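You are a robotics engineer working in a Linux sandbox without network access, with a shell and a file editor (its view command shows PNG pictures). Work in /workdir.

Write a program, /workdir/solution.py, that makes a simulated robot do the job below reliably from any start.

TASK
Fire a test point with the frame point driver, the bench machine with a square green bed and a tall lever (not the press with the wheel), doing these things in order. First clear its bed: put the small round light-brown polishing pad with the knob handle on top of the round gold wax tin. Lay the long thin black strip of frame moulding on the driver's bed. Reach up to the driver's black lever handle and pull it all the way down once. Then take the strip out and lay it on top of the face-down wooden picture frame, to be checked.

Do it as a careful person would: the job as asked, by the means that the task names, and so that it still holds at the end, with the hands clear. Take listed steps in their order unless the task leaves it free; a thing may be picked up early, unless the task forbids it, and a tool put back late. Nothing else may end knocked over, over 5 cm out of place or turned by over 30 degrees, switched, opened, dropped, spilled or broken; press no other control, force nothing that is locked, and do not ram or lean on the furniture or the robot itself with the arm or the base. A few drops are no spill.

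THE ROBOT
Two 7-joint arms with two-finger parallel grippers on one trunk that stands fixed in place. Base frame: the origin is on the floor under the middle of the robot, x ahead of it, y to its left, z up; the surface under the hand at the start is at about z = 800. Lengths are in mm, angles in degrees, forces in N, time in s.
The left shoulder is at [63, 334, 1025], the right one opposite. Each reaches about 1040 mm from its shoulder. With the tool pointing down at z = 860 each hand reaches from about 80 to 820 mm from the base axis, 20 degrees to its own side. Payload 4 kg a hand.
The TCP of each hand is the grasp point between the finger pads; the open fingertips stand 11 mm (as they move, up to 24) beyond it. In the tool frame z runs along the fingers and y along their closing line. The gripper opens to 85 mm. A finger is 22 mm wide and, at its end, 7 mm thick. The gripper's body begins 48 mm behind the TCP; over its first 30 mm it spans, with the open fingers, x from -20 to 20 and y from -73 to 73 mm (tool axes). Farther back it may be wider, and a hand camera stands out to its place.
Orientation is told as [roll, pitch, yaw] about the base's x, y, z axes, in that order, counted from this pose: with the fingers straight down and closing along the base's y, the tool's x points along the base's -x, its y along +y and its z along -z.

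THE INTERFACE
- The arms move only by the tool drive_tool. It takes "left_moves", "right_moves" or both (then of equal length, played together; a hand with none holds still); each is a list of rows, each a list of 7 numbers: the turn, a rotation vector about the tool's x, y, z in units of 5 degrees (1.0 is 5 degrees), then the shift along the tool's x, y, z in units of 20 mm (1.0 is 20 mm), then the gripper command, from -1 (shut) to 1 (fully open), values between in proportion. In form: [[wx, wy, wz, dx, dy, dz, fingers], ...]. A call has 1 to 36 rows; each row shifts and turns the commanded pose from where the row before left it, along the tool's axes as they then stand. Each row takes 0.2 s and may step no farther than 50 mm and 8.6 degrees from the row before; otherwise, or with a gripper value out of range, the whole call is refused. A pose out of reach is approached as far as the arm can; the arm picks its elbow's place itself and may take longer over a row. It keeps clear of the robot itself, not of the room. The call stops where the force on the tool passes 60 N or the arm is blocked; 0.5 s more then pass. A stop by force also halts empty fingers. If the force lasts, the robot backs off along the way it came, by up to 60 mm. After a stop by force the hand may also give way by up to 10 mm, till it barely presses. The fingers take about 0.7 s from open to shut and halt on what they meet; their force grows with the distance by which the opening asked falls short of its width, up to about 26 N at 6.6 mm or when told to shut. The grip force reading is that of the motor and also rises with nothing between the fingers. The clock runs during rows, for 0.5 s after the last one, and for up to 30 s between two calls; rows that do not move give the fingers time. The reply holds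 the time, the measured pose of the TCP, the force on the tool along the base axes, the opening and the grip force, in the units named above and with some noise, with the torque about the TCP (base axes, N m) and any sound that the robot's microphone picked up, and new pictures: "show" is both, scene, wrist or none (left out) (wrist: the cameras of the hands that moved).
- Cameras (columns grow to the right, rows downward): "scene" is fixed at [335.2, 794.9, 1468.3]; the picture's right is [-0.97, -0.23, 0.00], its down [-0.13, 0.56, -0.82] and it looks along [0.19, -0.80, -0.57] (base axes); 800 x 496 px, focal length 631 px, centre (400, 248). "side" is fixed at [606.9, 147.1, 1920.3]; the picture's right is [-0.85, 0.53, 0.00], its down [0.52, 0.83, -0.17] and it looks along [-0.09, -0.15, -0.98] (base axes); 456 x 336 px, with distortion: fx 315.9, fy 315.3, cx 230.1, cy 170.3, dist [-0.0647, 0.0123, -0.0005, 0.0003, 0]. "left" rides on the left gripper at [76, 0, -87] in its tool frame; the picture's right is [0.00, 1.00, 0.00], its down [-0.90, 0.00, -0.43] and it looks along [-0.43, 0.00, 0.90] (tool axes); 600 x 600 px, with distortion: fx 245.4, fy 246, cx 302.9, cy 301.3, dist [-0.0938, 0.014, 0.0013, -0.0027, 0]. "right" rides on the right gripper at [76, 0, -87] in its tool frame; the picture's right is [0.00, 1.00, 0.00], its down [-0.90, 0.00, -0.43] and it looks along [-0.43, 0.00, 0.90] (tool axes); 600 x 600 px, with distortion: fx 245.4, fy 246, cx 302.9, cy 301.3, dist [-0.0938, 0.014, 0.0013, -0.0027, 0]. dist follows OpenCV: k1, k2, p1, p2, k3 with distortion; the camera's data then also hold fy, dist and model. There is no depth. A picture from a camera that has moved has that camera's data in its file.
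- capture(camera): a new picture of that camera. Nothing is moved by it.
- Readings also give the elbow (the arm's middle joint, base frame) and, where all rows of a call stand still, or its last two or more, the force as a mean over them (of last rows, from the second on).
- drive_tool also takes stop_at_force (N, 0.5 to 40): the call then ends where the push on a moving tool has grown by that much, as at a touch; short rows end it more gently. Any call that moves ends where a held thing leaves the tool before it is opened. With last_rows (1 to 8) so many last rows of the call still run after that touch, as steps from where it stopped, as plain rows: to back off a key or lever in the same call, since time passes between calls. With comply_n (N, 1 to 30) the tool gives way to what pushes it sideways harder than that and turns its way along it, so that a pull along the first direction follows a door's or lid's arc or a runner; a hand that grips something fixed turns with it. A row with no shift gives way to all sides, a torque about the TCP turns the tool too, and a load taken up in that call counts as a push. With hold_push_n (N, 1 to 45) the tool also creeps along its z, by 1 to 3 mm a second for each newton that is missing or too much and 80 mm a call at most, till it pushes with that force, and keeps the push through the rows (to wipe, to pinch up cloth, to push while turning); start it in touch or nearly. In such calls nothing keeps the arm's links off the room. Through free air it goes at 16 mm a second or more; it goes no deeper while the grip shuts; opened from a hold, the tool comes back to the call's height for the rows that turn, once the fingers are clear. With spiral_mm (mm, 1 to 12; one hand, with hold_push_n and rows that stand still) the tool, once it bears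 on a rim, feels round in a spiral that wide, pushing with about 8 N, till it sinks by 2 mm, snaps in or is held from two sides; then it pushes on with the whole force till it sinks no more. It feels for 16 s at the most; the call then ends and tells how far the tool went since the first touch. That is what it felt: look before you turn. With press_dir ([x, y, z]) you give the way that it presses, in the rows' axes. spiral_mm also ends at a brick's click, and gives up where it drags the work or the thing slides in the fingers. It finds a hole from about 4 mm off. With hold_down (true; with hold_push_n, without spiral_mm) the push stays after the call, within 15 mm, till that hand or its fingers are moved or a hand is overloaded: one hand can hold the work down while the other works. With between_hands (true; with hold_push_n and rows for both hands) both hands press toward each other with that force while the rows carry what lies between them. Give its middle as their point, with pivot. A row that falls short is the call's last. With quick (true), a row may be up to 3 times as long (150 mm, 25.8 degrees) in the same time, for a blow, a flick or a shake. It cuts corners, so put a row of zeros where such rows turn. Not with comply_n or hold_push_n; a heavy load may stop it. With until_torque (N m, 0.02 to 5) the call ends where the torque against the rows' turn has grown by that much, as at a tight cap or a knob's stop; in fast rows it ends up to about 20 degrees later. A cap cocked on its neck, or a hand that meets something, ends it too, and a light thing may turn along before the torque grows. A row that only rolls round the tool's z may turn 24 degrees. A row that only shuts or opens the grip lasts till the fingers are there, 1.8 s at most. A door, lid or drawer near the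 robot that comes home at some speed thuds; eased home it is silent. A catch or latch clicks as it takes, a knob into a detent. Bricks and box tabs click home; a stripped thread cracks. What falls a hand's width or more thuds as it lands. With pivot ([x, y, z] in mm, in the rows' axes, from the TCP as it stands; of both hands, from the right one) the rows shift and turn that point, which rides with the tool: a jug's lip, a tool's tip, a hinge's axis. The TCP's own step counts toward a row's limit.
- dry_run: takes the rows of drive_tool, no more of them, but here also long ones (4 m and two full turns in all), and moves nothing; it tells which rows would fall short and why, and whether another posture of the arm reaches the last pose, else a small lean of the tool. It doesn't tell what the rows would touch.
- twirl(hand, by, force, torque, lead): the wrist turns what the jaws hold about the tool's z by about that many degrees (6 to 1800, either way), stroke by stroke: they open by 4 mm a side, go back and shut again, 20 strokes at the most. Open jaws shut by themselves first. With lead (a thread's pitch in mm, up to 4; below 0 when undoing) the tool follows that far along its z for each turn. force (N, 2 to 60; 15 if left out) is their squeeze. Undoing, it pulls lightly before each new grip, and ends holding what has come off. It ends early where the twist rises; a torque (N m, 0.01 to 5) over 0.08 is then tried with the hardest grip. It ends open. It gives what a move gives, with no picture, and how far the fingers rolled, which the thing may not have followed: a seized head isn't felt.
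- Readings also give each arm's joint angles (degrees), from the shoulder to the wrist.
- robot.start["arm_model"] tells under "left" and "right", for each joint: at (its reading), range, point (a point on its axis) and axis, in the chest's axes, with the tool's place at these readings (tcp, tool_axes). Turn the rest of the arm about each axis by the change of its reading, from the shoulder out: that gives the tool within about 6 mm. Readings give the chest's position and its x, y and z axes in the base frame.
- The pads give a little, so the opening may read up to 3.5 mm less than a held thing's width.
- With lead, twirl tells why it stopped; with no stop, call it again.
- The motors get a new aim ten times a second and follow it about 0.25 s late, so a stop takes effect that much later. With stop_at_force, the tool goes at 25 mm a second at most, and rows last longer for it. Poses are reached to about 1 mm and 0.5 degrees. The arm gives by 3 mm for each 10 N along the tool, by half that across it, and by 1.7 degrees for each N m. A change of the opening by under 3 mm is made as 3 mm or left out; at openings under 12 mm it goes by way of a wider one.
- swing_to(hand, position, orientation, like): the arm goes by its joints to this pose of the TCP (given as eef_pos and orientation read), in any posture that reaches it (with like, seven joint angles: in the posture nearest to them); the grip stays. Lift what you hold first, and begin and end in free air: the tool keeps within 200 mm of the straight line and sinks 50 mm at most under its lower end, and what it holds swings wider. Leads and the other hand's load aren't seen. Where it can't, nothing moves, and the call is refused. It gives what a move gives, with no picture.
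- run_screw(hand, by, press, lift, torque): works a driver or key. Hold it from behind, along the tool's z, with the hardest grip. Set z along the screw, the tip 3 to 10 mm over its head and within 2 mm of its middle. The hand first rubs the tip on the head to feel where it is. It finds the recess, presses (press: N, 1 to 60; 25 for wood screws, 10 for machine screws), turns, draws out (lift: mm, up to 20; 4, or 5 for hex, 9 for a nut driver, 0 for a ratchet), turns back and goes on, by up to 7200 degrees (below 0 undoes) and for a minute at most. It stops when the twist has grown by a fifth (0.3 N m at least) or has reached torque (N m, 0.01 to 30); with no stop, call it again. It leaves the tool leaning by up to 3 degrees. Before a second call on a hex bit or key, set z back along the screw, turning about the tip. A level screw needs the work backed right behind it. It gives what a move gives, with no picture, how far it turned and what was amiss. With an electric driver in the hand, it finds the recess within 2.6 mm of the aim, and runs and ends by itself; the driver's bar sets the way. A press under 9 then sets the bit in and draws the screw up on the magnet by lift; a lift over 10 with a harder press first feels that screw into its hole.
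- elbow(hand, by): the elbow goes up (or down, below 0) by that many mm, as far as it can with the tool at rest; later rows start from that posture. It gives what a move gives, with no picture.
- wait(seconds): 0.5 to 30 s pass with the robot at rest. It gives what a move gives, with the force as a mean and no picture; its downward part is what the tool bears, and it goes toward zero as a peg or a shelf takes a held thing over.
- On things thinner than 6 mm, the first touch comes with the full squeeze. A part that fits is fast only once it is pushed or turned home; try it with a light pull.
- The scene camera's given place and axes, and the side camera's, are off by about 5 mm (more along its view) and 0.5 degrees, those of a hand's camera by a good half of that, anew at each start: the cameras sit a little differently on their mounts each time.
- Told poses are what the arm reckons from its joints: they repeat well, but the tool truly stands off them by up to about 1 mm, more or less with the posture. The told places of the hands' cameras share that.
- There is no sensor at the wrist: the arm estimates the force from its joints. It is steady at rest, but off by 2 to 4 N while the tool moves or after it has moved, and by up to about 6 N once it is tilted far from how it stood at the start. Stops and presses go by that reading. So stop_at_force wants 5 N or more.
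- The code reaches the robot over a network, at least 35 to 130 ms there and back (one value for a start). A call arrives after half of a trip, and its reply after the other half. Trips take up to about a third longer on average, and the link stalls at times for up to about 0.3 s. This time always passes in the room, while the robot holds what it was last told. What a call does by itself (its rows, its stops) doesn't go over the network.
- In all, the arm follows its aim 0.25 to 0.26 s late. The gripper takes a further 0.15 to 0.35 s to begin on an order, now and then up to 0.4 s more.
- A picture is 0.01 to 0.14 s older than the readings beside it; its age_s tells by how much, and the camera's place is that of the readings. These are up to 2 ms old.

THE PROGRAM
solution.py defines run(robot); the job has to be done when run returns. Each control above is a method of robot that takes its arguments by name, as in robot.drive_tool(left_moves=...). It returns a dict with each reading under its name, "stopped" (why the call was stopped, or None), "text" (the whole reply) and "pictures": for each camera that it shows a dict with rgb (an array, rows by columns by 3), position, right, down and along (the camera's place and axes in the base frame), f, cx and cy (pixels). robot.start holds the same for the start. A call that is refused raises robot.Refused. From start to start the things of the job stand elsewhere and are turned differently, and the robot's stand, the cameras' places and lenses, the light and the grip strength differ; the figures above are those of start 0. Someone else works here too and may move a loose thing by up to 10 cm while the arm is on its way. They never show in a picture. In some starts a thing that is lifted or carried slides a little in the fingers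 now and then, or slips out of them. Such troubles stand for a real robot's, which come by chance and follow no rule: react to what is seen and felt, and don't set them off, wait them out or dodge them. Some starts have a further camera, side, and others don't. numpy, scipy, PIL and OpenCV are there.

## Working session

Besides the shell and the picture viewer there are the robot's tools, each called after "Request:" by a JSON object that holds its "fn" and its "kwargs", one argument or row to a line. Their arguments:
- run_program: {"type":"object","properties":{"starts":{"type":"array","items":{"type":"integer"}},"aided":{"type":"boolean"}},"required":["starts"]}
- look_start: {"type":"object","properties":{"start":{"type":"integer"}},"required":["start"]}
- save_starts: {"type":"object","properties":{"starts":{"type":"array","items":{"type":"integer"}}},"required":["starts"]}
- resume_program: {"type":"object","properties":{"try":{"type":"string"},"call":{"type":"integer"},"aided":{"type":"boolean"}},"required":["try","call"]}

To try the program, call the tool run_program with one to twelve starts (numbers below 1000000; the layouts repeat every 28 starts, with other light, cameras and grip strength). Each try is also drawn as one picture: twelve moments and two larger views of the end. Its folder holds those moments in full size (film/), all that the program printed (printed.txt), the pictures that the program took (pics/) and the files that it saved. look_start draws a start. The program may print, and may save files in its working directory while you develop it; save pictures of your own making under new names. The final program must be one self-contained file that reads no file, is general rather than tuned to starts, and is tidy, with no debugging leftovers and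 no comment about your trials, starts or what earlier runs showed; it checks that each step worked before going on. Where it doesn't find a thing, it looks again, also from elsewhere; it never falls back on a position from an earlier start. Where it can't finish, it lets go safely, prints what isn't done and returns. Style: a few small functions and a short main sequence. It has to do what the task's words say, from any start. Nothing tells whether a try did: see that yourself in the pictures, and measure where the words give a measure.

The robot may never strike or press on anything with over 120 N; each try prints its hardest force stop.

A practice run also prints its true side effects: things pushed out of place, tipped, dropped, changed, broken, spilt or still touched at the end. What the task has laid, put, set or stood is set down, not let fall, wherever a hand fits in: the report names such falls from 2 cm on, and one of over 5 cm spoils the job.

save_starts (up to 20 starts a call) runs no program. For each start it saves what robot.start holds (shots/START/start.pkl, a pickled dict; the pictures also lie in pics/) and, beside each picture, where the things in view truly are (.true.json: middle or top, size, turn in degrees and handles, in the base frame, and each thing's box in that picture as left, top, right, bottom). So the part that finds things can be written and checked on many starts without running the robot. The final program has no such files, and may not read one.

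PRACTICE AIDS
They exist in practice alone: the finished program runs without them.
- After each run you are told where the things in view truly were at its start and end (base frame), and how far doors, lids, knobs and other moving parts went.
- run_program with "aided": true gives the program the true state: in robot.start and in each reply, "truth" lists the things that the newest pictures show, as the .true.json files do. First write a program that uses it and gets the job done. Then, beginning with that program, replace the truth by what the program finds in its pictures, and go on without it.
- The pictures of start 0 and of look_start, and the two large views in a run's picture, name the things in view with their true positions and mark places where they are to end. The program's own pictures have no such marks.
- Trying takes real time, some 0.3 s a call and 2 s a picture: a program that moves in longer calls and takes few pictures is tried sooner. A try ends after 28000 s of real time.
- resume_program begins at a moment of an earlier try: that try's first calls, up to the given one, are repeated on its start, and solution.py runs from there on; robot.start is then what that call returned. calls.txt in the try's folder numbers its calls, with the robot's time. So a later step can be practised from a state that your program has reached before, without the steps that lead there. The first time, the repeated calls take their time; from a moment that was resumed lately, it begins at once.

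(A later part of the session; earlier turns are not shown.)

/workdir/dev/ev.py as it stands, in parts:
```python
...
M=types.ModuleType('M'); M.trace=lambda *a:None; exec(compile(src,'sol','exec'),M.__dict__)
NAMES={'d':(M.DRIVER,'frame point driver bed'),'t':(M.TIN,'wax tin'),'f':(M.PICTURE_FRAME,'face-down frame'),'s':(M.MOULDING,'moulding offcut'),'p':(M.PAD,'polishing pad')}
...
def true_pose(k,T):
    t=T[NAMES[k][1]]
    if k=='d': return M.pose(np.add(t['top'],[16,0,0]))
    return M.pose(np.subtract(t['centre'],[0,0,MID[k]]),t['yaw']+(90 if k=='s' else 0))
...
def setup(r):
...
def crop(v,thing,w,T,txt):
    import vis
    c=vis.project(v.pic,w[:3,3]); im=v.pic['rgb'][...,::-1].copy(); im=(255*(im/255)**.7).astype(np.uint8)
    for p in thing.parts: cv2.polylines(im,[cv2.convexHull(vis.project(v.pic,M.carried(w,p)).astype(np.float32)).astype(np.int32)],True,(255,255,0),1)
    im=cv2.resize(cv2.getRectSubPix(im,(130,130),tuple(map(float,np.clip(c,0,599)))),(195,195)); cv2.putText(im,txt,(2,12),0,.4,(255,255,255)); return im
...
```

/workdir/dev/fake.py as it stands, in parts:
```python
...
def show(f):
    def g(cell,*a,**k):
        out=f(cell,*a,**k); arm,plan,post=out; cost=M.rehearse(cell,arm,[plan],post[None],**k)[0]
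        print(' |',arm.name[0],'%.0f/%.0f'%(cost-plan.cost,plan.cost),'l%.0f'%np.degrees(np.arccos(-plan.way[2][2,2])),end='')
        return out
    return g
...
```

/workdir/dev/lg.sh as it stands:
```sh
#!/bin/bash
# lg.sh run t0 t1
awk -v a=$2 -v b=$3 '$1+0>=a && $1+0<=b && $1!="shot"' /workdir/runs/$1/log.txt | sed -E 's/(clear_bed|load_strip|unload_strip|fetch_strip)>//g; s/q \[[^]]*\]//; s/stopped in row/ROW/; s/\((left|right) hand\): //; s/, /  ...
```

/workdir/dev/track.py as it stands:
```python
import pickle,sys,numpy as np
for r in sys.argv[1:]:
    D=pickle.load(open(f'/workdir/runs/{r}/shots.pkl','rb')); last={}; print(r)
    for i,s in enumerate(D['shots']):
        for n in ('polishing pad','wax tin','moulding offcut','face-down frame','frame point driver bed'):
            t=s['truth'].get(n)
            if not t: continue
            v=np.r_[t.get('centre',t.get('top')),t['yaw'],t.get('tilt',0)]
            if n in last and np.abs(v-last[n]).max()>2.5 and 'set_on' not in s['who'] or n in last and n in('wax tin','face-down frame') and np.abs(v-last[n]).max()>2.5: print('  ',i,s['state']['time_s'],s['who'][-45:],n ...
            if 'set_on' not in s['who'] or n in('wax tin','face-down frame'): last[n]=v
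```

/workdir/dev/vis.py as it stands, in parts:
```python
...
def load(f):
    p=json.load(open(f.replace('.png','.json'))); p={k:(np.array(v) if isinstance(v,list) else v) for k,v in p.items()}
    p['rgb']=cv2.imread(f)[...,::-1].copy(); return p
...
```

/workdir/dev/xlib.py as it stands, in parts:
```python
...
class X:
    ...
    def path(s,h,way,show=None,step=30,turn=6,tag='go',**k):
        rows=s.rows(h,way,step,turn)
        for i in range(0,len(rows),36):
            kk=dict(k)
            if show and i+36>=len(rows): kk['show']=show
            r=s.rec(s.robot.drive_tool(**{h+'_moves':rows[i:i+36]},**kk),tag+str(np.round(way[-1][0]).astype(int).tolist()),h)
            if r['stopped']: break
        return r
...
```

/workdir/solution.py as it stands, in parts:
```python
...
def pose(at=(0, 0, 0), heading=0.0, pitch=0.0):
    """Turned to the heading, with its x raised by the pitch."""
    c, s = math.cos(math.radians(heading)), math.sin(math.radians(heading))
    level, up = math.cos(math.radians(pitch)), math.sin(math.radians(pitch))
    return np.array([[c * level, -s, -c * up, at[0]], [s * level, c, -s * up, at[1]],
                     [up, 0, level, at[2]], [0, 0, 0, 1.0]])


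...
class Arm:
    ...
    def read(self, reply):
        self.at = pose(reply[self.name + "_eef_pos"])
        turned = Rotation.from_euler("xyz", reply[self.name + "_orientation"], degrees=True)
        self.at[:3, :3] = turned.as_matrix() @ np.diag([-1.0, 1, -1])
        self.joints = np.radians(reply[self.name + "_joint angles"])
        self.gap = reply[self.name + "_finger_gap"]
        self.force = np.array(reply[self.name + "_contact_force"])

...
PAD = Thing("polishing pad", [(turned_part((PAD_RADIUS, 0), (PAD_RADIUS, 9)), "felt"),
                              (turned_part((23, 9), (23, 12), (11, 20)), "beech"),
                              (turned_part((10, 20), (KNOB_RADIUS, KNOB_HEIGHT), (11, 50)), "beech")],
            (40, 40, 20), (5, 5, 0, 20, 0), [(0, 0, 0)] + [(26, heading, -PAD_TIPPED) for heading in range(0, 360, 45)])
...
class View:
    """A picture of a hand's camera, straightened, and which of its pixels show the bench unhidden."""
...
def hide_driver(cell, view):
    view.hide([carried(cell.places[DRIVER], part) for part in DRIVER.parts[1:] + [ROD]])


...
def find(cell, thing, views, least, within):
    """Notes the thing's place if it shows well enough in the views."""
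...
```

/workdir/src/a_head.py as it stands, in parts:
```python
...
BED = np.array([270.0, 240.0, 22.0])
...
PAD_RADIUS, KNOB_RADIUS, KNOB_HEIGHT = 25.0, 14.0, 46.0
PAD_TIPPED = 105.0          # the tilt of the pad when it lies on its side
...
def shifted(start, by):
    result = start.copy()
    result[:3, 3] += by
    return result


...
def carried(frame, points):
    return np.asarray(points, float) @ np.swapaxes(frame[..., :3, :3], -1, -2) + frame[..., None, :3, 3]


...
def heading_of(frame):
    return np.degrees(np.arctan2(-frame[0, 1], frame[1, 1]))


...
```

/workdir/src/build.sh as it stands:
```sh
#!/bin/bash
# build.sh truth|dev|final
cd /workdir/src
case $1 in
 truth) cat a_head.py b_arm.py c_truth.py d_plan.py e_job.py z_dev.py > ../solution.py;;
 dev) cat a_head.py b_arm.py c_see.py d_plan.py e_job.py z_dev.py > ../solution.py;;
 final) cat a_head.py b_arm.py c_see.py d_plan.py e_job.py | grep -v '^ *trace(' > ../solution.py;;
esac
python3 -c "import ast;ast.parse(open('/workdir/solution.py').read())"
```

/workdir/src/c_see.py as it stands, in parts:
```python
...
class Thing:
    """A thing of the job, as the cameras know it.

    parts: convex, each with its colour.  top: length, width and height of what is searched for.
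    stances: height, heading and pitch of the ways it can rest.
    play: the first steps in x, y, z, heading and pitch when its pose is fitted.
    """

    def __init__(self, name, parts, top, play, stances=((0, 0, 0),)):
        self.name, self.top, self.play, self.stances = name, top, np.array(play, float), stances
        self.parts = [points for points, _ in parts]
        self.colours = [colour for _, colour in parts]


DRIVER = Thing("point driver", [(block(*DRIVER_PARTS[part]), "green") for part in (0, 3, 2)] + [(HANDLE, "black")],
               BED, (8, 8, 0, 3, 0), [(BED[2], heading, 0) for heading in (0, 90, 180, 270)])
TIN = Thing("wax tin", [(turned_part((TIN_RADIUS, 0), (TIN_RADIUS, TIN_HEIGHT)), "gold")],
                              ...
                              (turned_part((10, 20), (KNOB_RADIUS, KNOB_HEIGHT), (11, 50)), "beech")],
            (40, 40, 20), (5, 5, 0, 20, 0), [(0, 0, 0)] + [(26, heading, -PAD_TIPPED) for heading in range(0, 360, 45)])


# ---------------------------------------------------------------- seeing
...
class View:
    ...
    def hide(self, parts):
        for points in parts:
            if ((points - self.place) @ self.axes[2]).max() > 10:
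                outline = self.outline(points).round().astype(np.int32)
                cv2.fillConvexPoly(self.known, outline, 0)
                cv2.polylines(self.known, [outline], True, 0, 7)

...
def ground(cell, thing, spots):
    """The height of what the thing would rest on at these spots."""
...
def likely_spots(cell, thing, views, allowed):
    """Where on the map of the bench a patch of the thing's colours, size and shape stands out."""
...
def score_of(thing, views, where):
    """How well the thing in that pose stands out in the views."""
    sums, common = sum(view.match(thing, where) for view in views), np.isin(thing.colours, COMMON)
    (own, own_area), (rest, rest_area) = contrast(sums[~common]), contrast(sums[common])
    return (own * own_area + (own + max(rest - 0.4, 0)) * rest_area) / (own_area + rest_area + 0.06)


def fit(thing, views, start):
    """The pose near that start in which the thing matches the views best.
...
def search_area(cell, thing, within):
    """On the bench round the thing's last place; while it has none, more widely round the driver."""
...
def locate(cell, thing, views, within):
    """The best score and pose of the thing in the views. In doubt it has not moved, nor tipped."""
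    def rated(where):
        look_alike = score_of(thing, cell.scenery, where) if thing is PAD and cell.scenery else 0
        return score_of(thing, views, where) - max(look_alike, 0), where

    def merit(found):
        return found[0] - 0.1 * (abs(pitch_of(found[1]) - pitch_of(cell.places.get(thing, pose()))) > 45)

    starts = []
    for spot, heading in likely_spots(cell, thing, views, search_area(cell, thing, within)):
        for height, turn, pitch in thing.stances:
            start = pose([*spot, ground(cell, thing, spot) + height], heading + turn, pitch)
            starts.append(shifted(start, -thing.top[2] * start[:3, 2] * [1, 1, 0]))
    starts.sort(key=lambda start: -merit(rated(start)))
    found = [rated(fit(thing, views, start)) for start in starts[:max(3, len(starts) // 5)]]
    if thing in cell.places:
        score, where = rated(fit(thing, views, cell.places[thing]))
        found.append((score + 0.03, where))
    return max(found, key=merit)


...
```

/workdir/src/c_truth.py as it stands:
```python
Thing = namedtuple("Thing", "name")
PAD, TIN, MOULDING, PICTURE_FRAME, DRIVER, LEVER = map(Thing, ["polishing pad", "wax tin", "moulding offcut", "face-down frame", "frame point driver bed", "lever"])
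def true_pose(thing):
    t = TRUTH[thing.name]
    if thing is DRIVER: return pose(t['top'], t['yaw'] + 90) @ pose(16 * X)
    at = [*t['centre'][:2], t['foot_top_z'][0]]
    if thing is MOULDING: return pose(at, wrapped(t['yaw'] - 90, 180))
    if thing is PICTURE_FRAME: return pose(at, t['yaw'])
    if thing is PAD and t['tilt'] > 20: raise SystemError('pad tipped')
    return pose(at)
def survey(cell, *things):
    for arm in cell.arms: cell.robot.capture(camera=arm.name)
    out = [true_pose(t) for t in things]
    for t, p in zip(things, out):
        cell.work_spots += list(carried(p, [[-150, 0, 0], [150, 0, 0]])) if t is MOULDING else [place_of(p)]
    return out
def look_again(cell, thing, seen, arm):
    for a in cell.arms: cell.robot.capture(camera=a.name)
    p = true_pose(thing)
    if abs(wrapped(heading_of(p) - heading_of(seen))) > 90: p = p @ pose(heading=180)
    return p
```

Request:
{"fn": "run_program", "kwargs": {
  "starts": [4,12,16,5],
  "aided": true
}}

```text
start 4: the program ran to its end; ended at 147 s after 55 calls; force stops 0; side effects: none; picture: runs/025_start4/film.png
truly, at the start (base frame, mm): polishing pad middle [460.0, -300.0, 847.0], turned 90.0 degrees; wax tin middle [830.0, -250.0, 808.0], turned 90.0 degrees; moulding offcut middle [648.0, 161.0, 808.0], turned 90.0 degrees; frame point driver bed top [519.0, -270.0, 822.0], turned -90.0 degrees; frame point driver lever middle [575.0, -270.0, 1050.0], turned to -0.0 degrees (shut 0.0, open 62.0); face-down frame middle [450.0, 0.0, 808.0], turned -88.0 degrees; bag sealer arm middle [524.0, 538.0, 959.0], turned to -0.0 degrees (shut 0.0, open 28.0); bag sealer power switch middle [450.0, 492.0, 870.0], turned to -7.0 degrees (shut -7.0, open 7.0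); warped book middle [470.0, 280.0, 815.0], turned -90.0 degrees; bag sealer middle [530.0, 580.0, 847.0], turned -90.0 degrees; warped book middle [690.0, 280.0, 815.0], turned -86.0 degrees
truly, at the end (base frame, mm): polishing pad middle [833.0, -251.0, 838.0], turned 134.0 degrees; wax tin middle [830.0, -250.0, 808.0], turned 90.0 degrees; moulding offcut middle [648.0, 161.0, 808.0], turned 90.0 degrees; frame point driver bed top [519.0, -270.0, 822.0], turned -90.0 degrees; frame point driver lever middle [575.0, -270.0, 1050.0], turned to -0.0 degrees (shut 0.0, open 62.0); face-down frame middle [450.0, 0.0, 808.0], turned -88.0 degrees
truly, parts that move: frame point driver lever turns from 0 (shut) to 62 (open) degrees: -0 at the start, -0 to -0 on the way, -0 at the end; bag sealer arm turns from 0 (shut) to 28 (open) degrees: -0 at the start, -0 to -0 on the way, -0 at the end; bag sealer power switch turns from -7 (shut) to 7 (open) degrees: -7 at the start, -7 to -7 on the way, -7 at the end; frame point driver ram slides from 0 (shut) to 30 (open) mm: -0 at the start, -0 to -0 on the way, -0 at the end; book press wheel turns from 0 (shut) to 1800 (open) degrees: 0 at the start, 0 to 0 on the way, 0 at the end; book press platen slides from 0 (shut) to 60 (open) mm: -0 at the start, -0 to -0 on the way, -0 at the end
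get_ready True
clear bed: no clear way was found for the polishing pad
clear_bed True

start 12: the program ran to its end; ended at 127 s after 55 calls; force stops 0; side effects: none; picture: runs/025_start12/film.png
truly, at the start (base frame, mm): polishing pad middle [360.0, -250.0, 847.0], turned 90.0 degrees; wax tin middle [730.0, -200.0, 808.0], turned 90.0 degrees; moulding offcut middle [548.0, 211.0, 808.0], turned 90.0 degrees; frame point driver bed top [419.0, -220.0, 822.0], turned -90.0 degrees; frame point driver lever middle [475.0, -220.0, 1050.0], turned to -0.0 degrees (shut 0.0, open 62.0); face-down frame middle [350.0, 50.0, 808.0], turned -88.0 degrees; frame point driver ram middle [482.0, -220.0, 863.0], slid to -0.0 (shut 0.0, open 30.0)
truly, at the end (base frame, mm): polishing pad middle [730.0, -200.0, 838.0], turned 91.0 degrees; wax tin middle [730.0, -200.0, 808.0], turned 90.0 degrees; moulding offcut middle [548.0, 211.0, 808.0], turned 90.0 degrees; frame point driver bed top [419.0, -220.0, 822.0], turned -90.0 degrees; frame point driver lever middle [475.0, -220.0, 1050.0], turned to -0.0 degrees (shut 0.0, open 62.0); face-down frame middle [350.0, 50.0, 808.0], turned -88.0 degrees; book press wheel middle [410.0, -607.0, 1024.0], turned to 0.0 degrees (shut 0.0, open 1800.0); frame point driver ram middle [482.0, -220.0, 863.0], slid to -0.0 (shut 0.0, open 30.0)
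truly, parts that move: frame point driver lever turns from 0 (shut) to 62 (open) degrees: -0 at the start, -0 to -0 on the way, -0 at the end; frame point driver ram slides from 0 (shut) to 30 (open) mm: -0 at the start, -0 to -0 on the way, -0 at the end; bag sealer arm turns from 0 (shut) to 28 (open) degrees: -0 at the start, -0 to -0 on the way, -0 at the end; book press wheel turns from 0 (shut) to 1800 (open) degrees: 0 at the start, 0 to 0 on the way, 0 at the end; book press platen slides from 0 (shut) to 60 (open) mm: -0 at the start, -0 to -0 on the way, -0 at the end
get_ready True
clear bed: no clear way was found for the polishing pad
clear_bed True

start 16: the program ran to its end; ended at 133 s after 55 calls; force stops 0; side effects: none; picture: runs/025_start16/film.png
truly, at the start (base frame, mm): polishing pad middle [410.0, -150.0, 847.0], turned 90.0 degrees; wax tin middle [780.0, -100.0, 808.0], turned 90.0 degrees; moulding offcut middle [598.0, 311.0, 808.0], turned 90.0 degrees; frame point driver bed top [469.0, -120.0, 822.0], turned -90.0 degrees; frame point driver lever middle [525.0, -120.0, 1050.0], turned to -0.0 degrees (shut 0.0, open 62.0); face-down frame middle [400.0, 150.0, 808.0], turned -88.0 degrees; frame point driver ram middle [532.0, -120.0, 863.0], slid to -0.0 (shut 0.0, open 30.0)
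truly, at the end (base frame, mm): polishing pad middle [780.0, -98.0, 838.0], turned 104.0 degrees; wax tin middle [780.0, -100.0, 808.0], turned 90.0 degrees; moulding offcut middle [598.0, 311.0, 808.0], turned 90.0 degrees; frame point driver bed top [469.0, -120.0, 822.0], turned -90.0 degrees; frame point driver lever middle [525.0, -120.0, 1050.0], turned to -0.0 degrees (shut 0.0, open 62.0); face-down frame middle [400.0, 150.0, 808.0], turned -88.0 degrees; book press wheel middle [460.0, -507.0, 1024.0], turned to 0.0 degrees (shut 0.0, open 1800.0)
truly, parts that move: frame point driver lever turns from 0 (shut) to 62 (open) degrees: -0 at the start, -0 to -0 on the way, -0 at the end; frame point driver ram slides from 0 (shut) to 30 (open) mm: -0 at the start, -0 to -0 on the way, -0 at the end; book press wheel turns from 0 (shut) to 1800 (open) degrees: 0 at the start, 0 to 0 on the way, 0 at the end; book press platen slides from 0 (shut) to 60 (open) mm: -0 at the start, -0 to -0 on the way, -0 at the end
get_ready True
clear bed: no clear way was found for the polishing pad
clear_bed True

start 5: the program ran to its end; ended at 158 s after 64 calls; force stops 0; side effects: none; picture: runs/025_start5/film.png
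truly, at the start (base frame, mm): polishing pad middle [510.0, -300.0, 847.0], turned 90.0 degrees; wax tin middle [880.0, -250.0, 808.0], turned 90.0 degrees; moulding offcut middle [698.0, 161.0, 808.0], turned 90.0 degrees; frame point driver bed top [569.0, -270.0, 822.0], turned -90.0 degrees; frame point driver lever middle [625.0, -270.0, 1050.0], turned to -0.0 degrees (shut 0.0, open 62.0); face-down frame middle [500.0, 0.0, 808.0], turned -88.0 degrees; bag sealer power switch middle [500.0, 492.0, 870.0], turned to -7.0 degrees (shut -7.0, open 7.0); bag sealer arm middle [574.0, 538.0, 959.0], turned to -0.0 degrees (shut 0.0, open 28.0); warped book middle [520.0, 280.0, 815.0], turned -90.0 degrees; bag sealer middle [580.0, 580.0, 847.0], turned -90.0 degrees
truly, at the end (base frame, mm): polishing pad middle [880.0, -249.0, 838.0], turned 99.0 degrees; wax tin middle [880.0, -250.0, 808.0], turned 90.0 degrees; moulding offcut middle [698.0, 161.0, 808.0], turned 90.0 degrees; frame point driver bed top [569.0, -270.0, 822.0], turned -90.0 degrees; frame point driver lever middle [625.0, -270.0, 1050.0], turned to -0.0 degrees (shut 0.0, open 62.0); face-down frame middle [500.0, 0.0, 808.0], turned -88.0 degrees
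truly, parts that move: frame point driver lever turns from 0 (shut) to 62 (open) degrees: -0 at the start, -0 to -0 on the way, -0 at the end; bag sealer power switch turns from -7 (shut) to 7 (open) degrees: -7 at the start, -7 to -7 on the way, -7 at the end; bag sealer arm turns from 0 (shut) to 28 (open) degrees: -0 at the start, -0 to -0 on the way, -0 at the end; frame point driver ram slides from 0 (shut) to 30 (open) mm: -0 at the start, -0 to -0 on the way, -0 at the end; book press wheel turns from 0 (shut) to 1800 (open) degrees: 0 at the start, 0 to 0 on the way, 0 at the end; book press platen slides from 0 (shut) to 60 (open) mm: -0 at the start, -0 to -0 on the way, -0 at the end
get_ready True
clear bed: the polishing pad is no longer to be seen
clear bed: no clear way was found for the polishing pad
clear_bed True
```

```bash
cd /workdir && grep -n "^find\|^again\|^shot" runs/025_start5/log.txt | sed -n 8,40p; python3 dev/track.py 025_start5; dev/lg.sh 025_start5 30 75
```

```text
17:shot 7 get_ready right
19:shot 8 get_ready>survey left
20:shot 9 get_ready>survey right
21:find point driver 0.68 [ 591.1 -269.3  822. ] -0.0 0.0
22:find wax tin 0.76 [ 880.1 -248.8  800. ] 0.0 0.0
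23:find picture frame 0.7 [500.5   2.8 800. ] 91.7 0.0
24:find strip 0.62 [702.  161.8 797.8] 0.2 -0.5
25:shot 10 get_ready left
27:shot 11 clear_bed>survey left
28:shot 12 clear_bed>survey right
29:find wax tin 0.79 [ 880.3 -249.   800. ] 0.0 0.0
30:find polishing pad 0.58 [ 512.3 -299.7  822. ] 104.2 0.0
34:shot 13 clear_bed>put_pad_on_tin>take_pad>reach_for>look_again right
35:again polishing pad 0.05 [ 406.6 -300.6  800. ] 94.0 0.0
39:shot 14 clear_bed>survey left
40:shot 15 clear_bed>survey right
41:find wax tin 0.8 [ 880.4 -249.1  800. ] 0.0 0.0
42:find polishing pad 0.59 [ 526.8 -231.4  822. ] 9.3 0.0
46:shot 16 clear_bed>put_pad_on_tin>take_pad>reach_for>look_again right
47:again polishing pad 0.86 [ 523.4 -231.9  822. ] 10.0 0.0
56:shot 17 clear_bed>survey left
57:shot 18 clear_bed>survey right
58:find wax tin 0.79 [ 881.4 -248.9  800. ] 0.0 0.0
59:find polishing pad 0.57 [ 527.1 -230.9  822. ] 15.0 0.0
63:shot 19 clear_bed>put_pad_on_tin>take_pad>reach_for>look_again right
64:again polishing pad 0.74 [ 524. -230.  822.] 28.2 0.0
71:shot 20 clear_bed>put_pad_on_tin>set_on>look_again right
72:again wax tin 0.49 [ 878.5 -247.8  800. ] 0.0 0.0
80:shot 21 clear_bed>survey left
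81:shot 22 clear_bed>survey right
82:find wax tin 0.59 [ 881.  -247.8  800. ] 0.0 0.0
83:find polishing pad 0.62 [ 882.3 -249.9  813. ] 42.8 0.0
025_start5
   13 56.1 >put_pad_on_tin>take_pad>reach_for>look_again polishing pad [522, -244, 847, 89, 0]
   14 64.0 clear_bed>survey polishing pad [525, -232, 847, 89, 0]
   21 157.5 clear_bed>survey polishing pad [880, -249, 838, 99, 0]
31.0 get_ready>swing right [520.1 -300.3 1270.1] [0.1 24.9 -99.8]  F [2.0 1.3 0.2] gap 85.2  
36.8 get_ready>swing right [300.3 -259.5 1269.8] [0.3 25.0 -179.6]  F [1.3 -1.8 0.2] gap 85.2  
51.4 put_pad_on_tin>take_pad>reach_for>swing right [358.3 -403.6 1219.8] [0.0 41.1 163.9]  F [1.1 0.3 -1.0] gap 85.2  
52.6 put_pad_on_tin>take_pad>reach_for>set_fingers right [358.3 -403.6 1219.8] [0.1 41.1 163.9]  F [1.2 0.2 -1.1] gap 48.4  
56.1 put_pad_on_tin>take_pad>reach_for>move right [489.5 -292.6 919.1] [0.1 41.5 163.8]  F [1.4 -2.8 -1.3] gap 48.4  
60.4 make_safe>withdraw>move right [317.9 -193.1 1219.5] [-0.1 41.4 163.8]  F [1.0 -2.2 -3.2] gap 48.4  
61.8 make_safe>withdraw>set_fingers right [318.1 -193.2 1219.4] [0.0 41.4 163.8]  F [0.9 -2.1 -3.4] gap 85.2  
64.0 make_safe>withdraw>swing right [299.8 -259.8 1270.1] [0.2 25.1 180.0]  F [2.0 -1.2 1.0] gap 85.2  
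```

```bash
cd /workdir && cat > src/x_res.py <<'E'

def hint(cell):
    source = RESUME[0]
    shots = [s for s in pickle.load(open(f'/workdir/runs/{source}/shots.pkl', 'rb'))['shots'] if s['who'] == 'clear_bed>survey'][:2]
    views = []
    for arm, s in zip(cell.arms, shots):
        now = dict(cell.robot.state); arm.read(s['state'])
        pic = dict(s['pic']); pic['rgb'] = cv2.imdecode(pic['rgb'], 1)
        view = View(pic, arm); view.colours -= arm.wood; hide_driver(cell, view); views.append(view); arm.read(now)
    find(cell, PAD, views, 0.3, 200)
    cell.places[PAD] = pose([*HINT, 800], 0, 0)
HINT = (680, -150)
RESUME = ('022_start107', [get_ready, hint, clear_bed])
E
src/build.sh dev && cat src/x_res.py >> solution.py; sed -n 30,38p runs/022_start107/calls.txt | cut -c1-150
```

```text
30 68.8 s drive_tool
31 69.9 s drive_tool
32 74.7 s drive_tool
33 76.2 s drive_tool
34 80.8 s swing_to
35 80.9 s capture
36 81.0 s capture
37 91.8 s swing_to
38 93.2 s drive_tool
```

Request:
{"fn": "resume_program", "kwargs": {
  "try": "022_start107",
  "call": 34,
  "aided": true
}}

```text
start 107: the program ran to its end; ended at 232 s after 66 calls; force stops 0; side effects: none; picture: runs/026_start107/film.png
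truly, at the start (base frame, mm): polishing pad middle [510.0, -300.0, 847.0], turned 90.0 degrees; wax tin middle [880.0, -250.0, 808.0], turned 90.0 degrees; moulding offcut middle [698.0, 161.0, 808.0], turned 90.0 degrees; frame point driver bed top [569.0, -270.0, 822.0], turned -90.0 degrees; frame point driver lever middle [625.0, -270.0, 1050.0], turned to -0.0 degrees (shut 0.0, open 62.0); face-down frame middle [500.0, 0.0, 808.0], turned -88.0 degrees
truly, at the end (base frame, mm): polishing pad middle [880.0, -253.0, 838.0], turned 33.0 degrees; wax tin middle [880.0, -250.0, 808.0], turned 90.0 degrees; moulding offcut middle [698.0, 161.0, 808.0], turned 90.0 degrees; frame point driver bed top [569.0, -270.0, 822.0], turned -90.0 degrees; frame point driver lever middle [625.0, -270.0, 1050.0], turned to -0.0 degrees (shut 0.0, open 62.0); face-down frame middle [500.0, 0.0, 808.0], turned -88.0 degrees
truly, parts that move: frame point driver lever turns from 0 (shut) to 62 (open) degrees: -0 at the start, -0 to -0 on the way, -0 at the end; bag sealer arm turns from 0 (shut) to 28 (open) degrees: -0 at the start, -0 to -0 on the way, -0 at the end; bag sealer power switch turns from -7 (shut) to 7 (open) degrees: -7 at the start, -7 to -7 on the way, -7 at the end; frame point driver ram slides from 0 (shut) to 30 (open) mm: -0 at the start, -0 to -0 on the way, -0 at the end; book press wheel turns from 0 (shut) to 1800 (open) degrees: 0 at the start, 0 to 0 on the way, 0 at the end; book press platen slides from 0 (shut) to 60 (open) mm: -0 at the start, -0 to -0 on the way, -0 at the end
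get_ready True
hint True
clear_bed True
```

```bash
cd /workdir && grep -n "^find\|^again" runs/026_start107/log.txt | sed -n 5,40p; python3 dev/track.py 026_start107; dev/lg.sh 026_start107 130 190 150
```

```text
27:find polishing pad 0.53 [ 508.5 -299.7  822. ] -10.4 0.0
30:find wax tin 0.81 [ 882.5 -250.7  800. ] 0.0 0.0
31:find polishing pad 0.03 [ 682.8 -139.3  800. ] 5.3 0.0
36:find polishing pad 0.6 [ 589.2 -118.9  826. ] -19.0 -105.0
43:again polishing pad 0.65 [ 590.6 -119.3  826. ] -21.1 -105.0
59:find polishing pad 0.59 [ 511.7 -202.6  822. ] -40.8 0.0
64:again polishing pad 0.8 [ 511.1 -200.1  822. ] -49.4 0.0
72:again wax tin 0.48 [ 881.7 -249.6  800. ] 0.0 0.0
82:find wax tin 0.62 [ 881.4 -249.4  800. ] 0.0 0.0
83:find polishing pad 0.64 [ 884.9 -257.6  813. ] -23.8 0.0
026_start107
   16 180.3 resumed>clear_bed>survey polishing pad [510, -200, 847, 23, 0]
   20 231.7 resumed>clear_bed>survey polishing pad [880, -253, 838, 33, 0]
130.9 resumed>survey>swing left [299.6 259.7 1270.1] [-0.1 24.9 180.0]  F [-0.3 -0.2 1.2] gap 85.1  
136.5 resumed>survey>swing right [299.8 -260.2 1270.7] [0.0 25.1 179.9]  F [0.5 0.4 -0.7] gap 85.1  
146.1 resumed>stand_pad_up>take_pad>reach_for>swing right [510.1 -84.6 1220.4] [-2.9 4.4 159.8]  F [-0.9 -0.7 -0.6] gap 85.1  
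147.2 resumed>stand_pad_up>take_pad>reach_for>set_fingers right [510.3 -85.8 1220.0] [-2.9 4.4 159.9]  F [-1.0 -0.2 -0.6] gap 70.4  
150.2 resumed>stand_pad_up>take_pad>reach_for>move right [590.7 -121.5 892.6] [-2.9 4.4 159.9]  F [0.3 1.4 0.6] gap 70.4  
151.5 resumed>stand_pad_up>take_pad>reach_for>move right [591.4 -121.7 892.7] [-2.9 4.4 157.9]  F [-0.2 1.3 -0.5] gap 70.4  
155.4 resumed>stand_pad_up>take_pad>feel right [595.0 -121.3 840.9] [-2.8 4.4 157.9]  F [-2.0 0.6 1.6] gap 70.4 ROW 15 touch
156.2 resumed>stand_pad_up>take_pad>move right [594.9 -121.1 844.3] [-3.0 4.4 157.9]  F [-1.5 1.3 -1.7] gap 70.4  
158.0 resumed>stand_pad_up>take_pad>close_on>set_fingers right [595.1 -120.9 844.5] [-3.0 4.5 157.9]  F [-1.7 0.8 1.4] gap 49.9  
160.2 resumed>stand_pad_up>carry>move right [595.2 -121.8 870.9] [-3.0 4.5 157.9]  F [-0.9 1.3 -0.9] gap 49.9  
165.5 resumed>stand_pad_up>carry>move right [509.1 -210.7 863.3] [-5.3 62.3 113.8]  F [0.5 -0.4 1.1] gap 49.9  
166.5 resumed>stand_pad_up>land>lower>feel right [509.3 -210.5 856.3] [-5.2 62.3 113.9]  F [0.3 0.0 1.5] gap 49.9  
168.0 resumed>stand_pad_up>land>lower>feel right [509.1 -210.5 853.6] [-5.4 62.6 113.6]  F [0.2 0.1 0.8] gap 49.9 ROW 5 touch
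169.3 resumed>stand_pad_up>let_go>set_fingers right [509.1 -210.4 853.6] [-5.5 62.6 113.6]  F [0.0 -0.1 1.1] gap 80.3  
170.3 resumed>stand_pad_up>let_go>move right [488.7 -176.4 874.6] [-5.5 62.6 113.6]  F [-0.7 -0.3 0.9] gap 80.3  
173.8 resumed>stand_pad_up>let_go>withdraw>move right [487.1 -164.6 1220.6] [-5.2 62.2 113.7]  F [0.2 -1.5 -1.8] gap 80.3  
175.0 resumed>stand_pad_up>let_go>withdraw>set_fingers right [487.1 -164.4 1220.5] [-5.2 62.3 113.7]  F [0.2 -1.2 -2.0] gap 85.1  
180.3 resumed>stand_pad_up>let_go>withdraw>swing right [300.2 -260.5 1269.8] [-0.2 25.0 179.9]  F [1.5 0.8 0.6] gap 85.1  
```

```bash
cd /workdir/dev && grep -n "^shot" ../runs/026_start107/log.txt | sed -n 9,18p; cat data.py; cat > /tmp/t1.py <<'E'
import sys; sys.path.insert(0,'/workdir/dev')
from ev import *
D,cell=setup('026_start107'); S=D['shots']; T=S[12]['truth']
cell.places={NAMES[j][0]:true_pose(j,T) for j in 'dtf'}
D0,c0=setup('022_start107'); S0=[s for s in D0['shots'] if s['who']=='clear_bed>survey'][:2]
cell.scenery=[view(cell,x) for x in S0]
for v in cell.scenery: v.hide([M.carried(true_pose('p',S0[1]['truth']),p) for p in M.PAD.parts])
vs=[view(cell,S[i]) for i in (11,12)]
cell.places[M.PAD]=M.pose([680,-150,800])
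w=M.pose([589,-118,826],-19,-105)
print(M.score_of(M.PAD,vs,w),M.score_of(M.PAD,cell.scenery,w))
for sp in M.likely_spots(cell,M.PAD,vs,M.search_area(cell,M.PAD,200)): print(sp)
print(M.locate(cell,M.PAD,vs,200))
cv2.imwrite('/tmp/a.png',np.hstack([cv2.resize(crop(v,M.PAD,w,w,''),None,fx=2,fy=2) for v in vs]))
E
python3 /tmp/t1.py
```

```text
19:shot 8 resumed>get_ready>survey left
20:shot 9 resumed>get_ready>survey right
25:shot 10 resumed>get_ready left
28:shot 11 resumed>clear_bed>survey left
29:shot 12 resumed>clear_bed>survey right
34:shot 13 resumed>clear_bed>survey left
35:shot 14 resumed>clear_bed>survey right
42:shot 15 resumed>clear_bed>stand_pad_up>take_pad>reach_for>look_again right
57:shot 16 resumed>clear_bed>survey left
58:shot 17 resumed>clear_bed>survey right
import pickle,cv2,numpy as np,functools
@functools.lru_cache(4)
def run(r):
    D=pickle.load(open(f'/workdir/runs/{r}/shots.pkl','rb'))
    for s in D['shots']:
        s['pic']['rgb']=cv2.imdecode(s['pic']['rgb'],1)
    return D
0.5818482004704476 0.004190522519775799
(array([ 596., -124.]), np.int64(0))
(array([832., -80.]), np.int64(90))
(array([548., -76.]), np.int64(0))
(array([492., -88.]), np.int64(0))
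(array([552., -12.]), np.int64(0))
(array([572.,  12.]), np.int64(0))
(np.float64(0.02704914894221378), array([[ 9.96139690e-01,  8.77822174e-02, -0.00000000e+00,
         6.81620098e+02],
       [-8.77822174e-02,  9.96139690e-01,  0.00000000e+00,
        -1.40920889e+02],
       [ 0.00000000e+00,  0.00000000e+00,  1.00000000e+00,
         8.00000000e+02],
       [ 0.00000000e+00,  0.00000000e+00,  0.00000000e+00,
         1.00000000e+00]]))
```

```bash
cd /workdir/dev && cat >> /tmp/t1.py <<'E'
thing=M.PAD
for spot,heading in list(M.likely_spots(cell,M.PAD,vs,M.search_area(cell,M.PAD,200)))[:1]:
    for height, turn, pitch in thing.stances:
        start = M.pose([*spot, M.ground(cell, thing, spot) + height], heading + turn, pitch)
        st=M.shifted(start, -thing.top[2] * start[:3, 2] * [1, 1, 0])
        f=M.fit(thing,vs,st)
        print(turn,pitch,st[:3,3].round(),round(M.score_of(thing,vs,st),2),round(M.score_of(thing,cell.scenery,st),2),'->',f[:3,3].round(),round(M.heading_of(f)),round(M.score_of(thing,vs,f),2),round(M.score_of(thing,cell.scenery,f),2))
E
python3 /tmp/t1.py | tail -9
```

```text
0 0 [ 596. -124.  800.] -0.07 -0.01 -> [ 584. -130.  800.] 5 -0.0 -0.0
0 -105.0 [ 577. -124.  826.] -0.1 -0.0 -> [ 591. -119.  826.] -18 0.59 0.0
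45 -105.0 [ 582. -138.  826.] -0.0 -0.01 -> [ 580. -132.  826.] 41 0.06 -0.01
90 -105.0 [ 596. -143.  826.] -0.11 -0.08 -> [ 590. -149.  826.] 70 -0.0 -0.01
135 -105.0 [ 610. -138.  826.] -0.11 -0.11 -> [ 611. -141.  826.] 158 -0.0 -0.0
180 -105.0 [ 615. -124.  826.] -0.0 -0.0 -> [627. -94. 826.] -85 0.25 0.03
225 -105.0 [ 610. -110.  826.] -0.01 0.0 -> [604. -98. 826.] -49 0.3 0.01
270 -105.0 [ 596. -105.  826.] 0.0 -0.0 -> [ 590. -106.  826.] -76 0.11 0.0
315 -105.0 [ 582. -110.  826.] -0.09 0.0 -> [ 589. -119.  826.] -18 0.59 0.0
```

View /tmp/a.png

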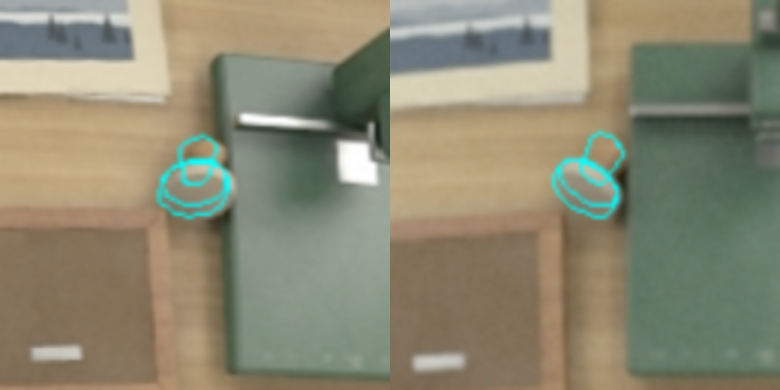

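```bash
cd /workdir && python3 - <<'E'
p='src/c_see.py'; s=open(p).read()
s=s.replace("""    stances: height, heading and pitch of the ways it can rest.
""","""    stances: the poses in which it may rest on a spot where its colours show.
""")
s=s.replace("stances=((0, 0, 0),)):","stances=(pose(),)):")
s=s.replace("[(BED[2], heading, 0) for heading in (0, 90, 180, 270)])","[pose(BED[2] * Z, heading) for heading in (0, 90, 180, 270)])")
s=s.replace("""            (40, 40, 20), (5, 5, 0, 20, 0), [(0, 0, 0)] + [(26, heading, -PAD_TIPPED) for heading in range(0, 360, 45)])""",
"""            (40, 40, 20), (5, 5, 0, 20, 0),
            [pose()] + [pose(heading=heading) @ pose((-back, 0, PAD_RADIUS + 1), 0, -PAD_TIPPED)
                        for heading in range(0, 360, 45) for back in (3, 19)])""")
s=s.replace("""    starts = []
    for spot, heading in likely_spots(cell, thing, views, search_area(cell, thing, within)):
        for height, turn, pitch in thing.stances:
            start = pose([*spot, ground(cell, thing, spot) + height], heading + turn, pitch)
            starts.append(shifted(start, -thing.top[2] * start[:3, 2] * [1, 1, 0]))
    starts.sort(key=lambda start: -merit(rated(start)))
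    found = [rated(fit(thing, views, start)) for start in starts[:max(3, len(starts) // 5)]]
""","""    starts = [pose([*spot, ground(cell, thing, spot)], heading) @ stance for stance in thing.stances
              for spot, heading in likely_spots(cell, thing, views, search_area(cell, thing, within))]
    starts.sort(key=lambda start: -merit(rated(start)))
    found = [rated(fit(thing, views, start)) for start in starts[:max(3, len(starts) // 6)]]
""")
s=s.replace("""    starts = [pose([*spot, ground(cell, thing, spot)], heading) @ stance for stance in thing.stances
              for spot, heading in likely_spots(cell, thing, views, search_area(cell, thing, within))]
""","""    starts = [pose([*spot, ground(cell, thing, spot)], heading) @ stance
              for spot, heading in likely_spots(cell, thing, views, search_area(cell, thing, within))
              for stance in thing.stances]
""")
open(p,'w').write(s)
E
cd dev; sed -i '/^thing=M.PAD/,$d' /tmp/t1.py; time python3 /tmp/t1.py | tail -8 | head -3; cat evall.sh; cat runs.txt; nproc
```

```text
(np.float64(0.5823124676927188), array([[-2.43199580e-01,  3.42134413e-01,  9.07633190e-01,
         5.89375484e+02],
       [ 8.85509020e-02,  9.39651022e-01, -3.30476465e-01,
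#!/bin/bash
# evall.sh THINGS runs
cd /workdir/dev; export OMP_NUM_THREADS=1; A=(); B=(); i=0; K=$1; shift
for r in "$@"; do ((i++%2)) && A+=($r) || B+=($r); done
python3 ev.py /tmp/a.pkl $K ${A[@]} > /tmp/a.txt 2>&1 &  python3 ev.py /tmp/b.pkl $K ${B[@]} > /tmp/b.txt 2>&1; wait
cat /tmp/a.txt /tmp/b.txt | sed 's/_start/_/; s/\. / /g; s/\.\]/]/g; s/  */ /g' | cut -c1-130 | head -${N:-24}
python3 - <<'F'
import pickle,numpy as np,vis
(Ra,Ba),(Rb,Bb)=[pickle.load(open(f'/tmp/{x}.pkl','rb')) for x in 'ab']; np.set_printoptions(precision=1,suppress=True)
for k in sorted({*Ra,*Rb}):
    v=np.array(Ra.get(k,[])+Rb.get(k,[]))
    if len(v): print(*k,len(v),'score %.2f %.2f'%(v[:,0].min(),np.median(v[:,0])),'mean',v[:,1:5].mean(0),'sd',v[:,1:5].std(0))
if Ba+Bb: vis.sheet((Ba+Bb)[:18],6,'/tmp/a.png')
F
011_start0 011_start3 011_start4 011_start5 011_start6 011_start8 012_start0 012_start3 014_start4 015_start3 015_start5 015_start8 015_start15 015_start16 015_start27
017_start16
018_start12 018_start16 019_start12
2
real	0m2.581s
user	0m2.602s
sys	0m0.220s
```

```bash
cd /workdir/dev && echo "022_start101 022_start103 022_start105 022_start107 022_start109 024_start109 025_start5" >> runs.txt && time ./evall.sh p $(cat runs.txt)
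```

```text
WRONG 012_3 37 p far z800 0.46 [12 9 -5] 0 pitch -105 tilt 0 [ 670 -157 800]
WRONG 022_109 23 p far z816 0.37 [ 2 -6 -21] 0 pitch -105 tilt 0 [526 -3 816]
WRONG 022_109 25 p far z816 0.47 [ 1 8 -5] 0 pitch -105 tilt 0 [526 -3 816]
WRONG 025_5 13 p near z822 0.47 [ -9 132 -27] 0 pitch -105 tilt 0 [ 522 -244 822]
WRONG 015_27 13 p near z822 0.83 [-12 7 0] 0 pitch 0 tilt 0 [ 453 -371 822]
p far tip 6 score 0.47 0.54 mean [1.9 2.8 0.9 0. ] sd [2.7 3.2 3.  0. ]
p far z800 4 score 0.37 0.47 mean [3.1 2.3 0.  0. ] sd [1.3 3.7 0.  0. ]
p far z803 2 score 0.48 0.49 mean [ 5.6  0.3 -3.   0. ] sd [0.2 0.8 0.  0. ]
p far z804 1 score 0.56 0.56 mean [ 4.8 -1.2 -4.   0. ] sd [0. 0. 0. 0.]
p far z813 24 score 0.45 0.58 mean [ 3.7 -0.9  0.   0. ] sd [2.  1.5 0.  0. ]
p far z822 36 score 0.41 0.57 mean [1.2 0.1 0.  0. ] sd [1.3 1.8 0.  0. ]
p near tip 4 score 0.54 0.72 mean [0.7 1.2 1.5 0. ] sd [1.7 0.4 3.5 0. ]
p near z800 5 score 0.56 0.60 mean [-1.2  0.2  0.   0. ] sd [0.8 0.9 0.  0. ]
p near z803 3 score 0.68 0.79 mean [-2.8  1.   0.   0. ] sd [1.1 0.4 0.  0. ]
p near z804 1 score 0.61 0.61 mean [-0.5 -1.3  0.   0. ] sd [0. 0. 0. 0.]
p near z816 1 score 0.52 0.52 mean [ 1.  -1.5  0.   0. ] sd [0. 0. 0. 0.]
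p near z822 29 score 0.67 0.79 mean [-0.6 -0.1  0.   0. ] sd [0.7 0.7 0.  0. ]
real	1m11.820s
user	2m17.546s
sys	0m1.958s
```

View /tmp/a.png

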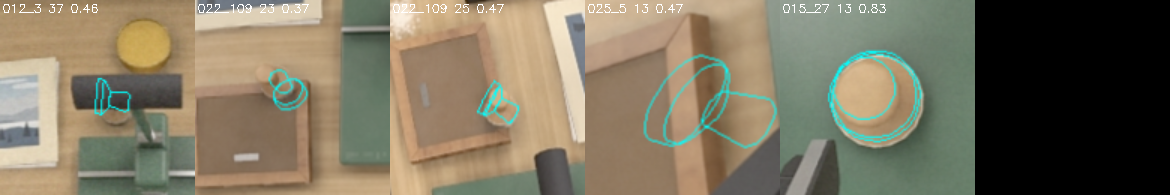

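```bash
cd /workdir && src/build.sh dev
```

```text
(no output)
```

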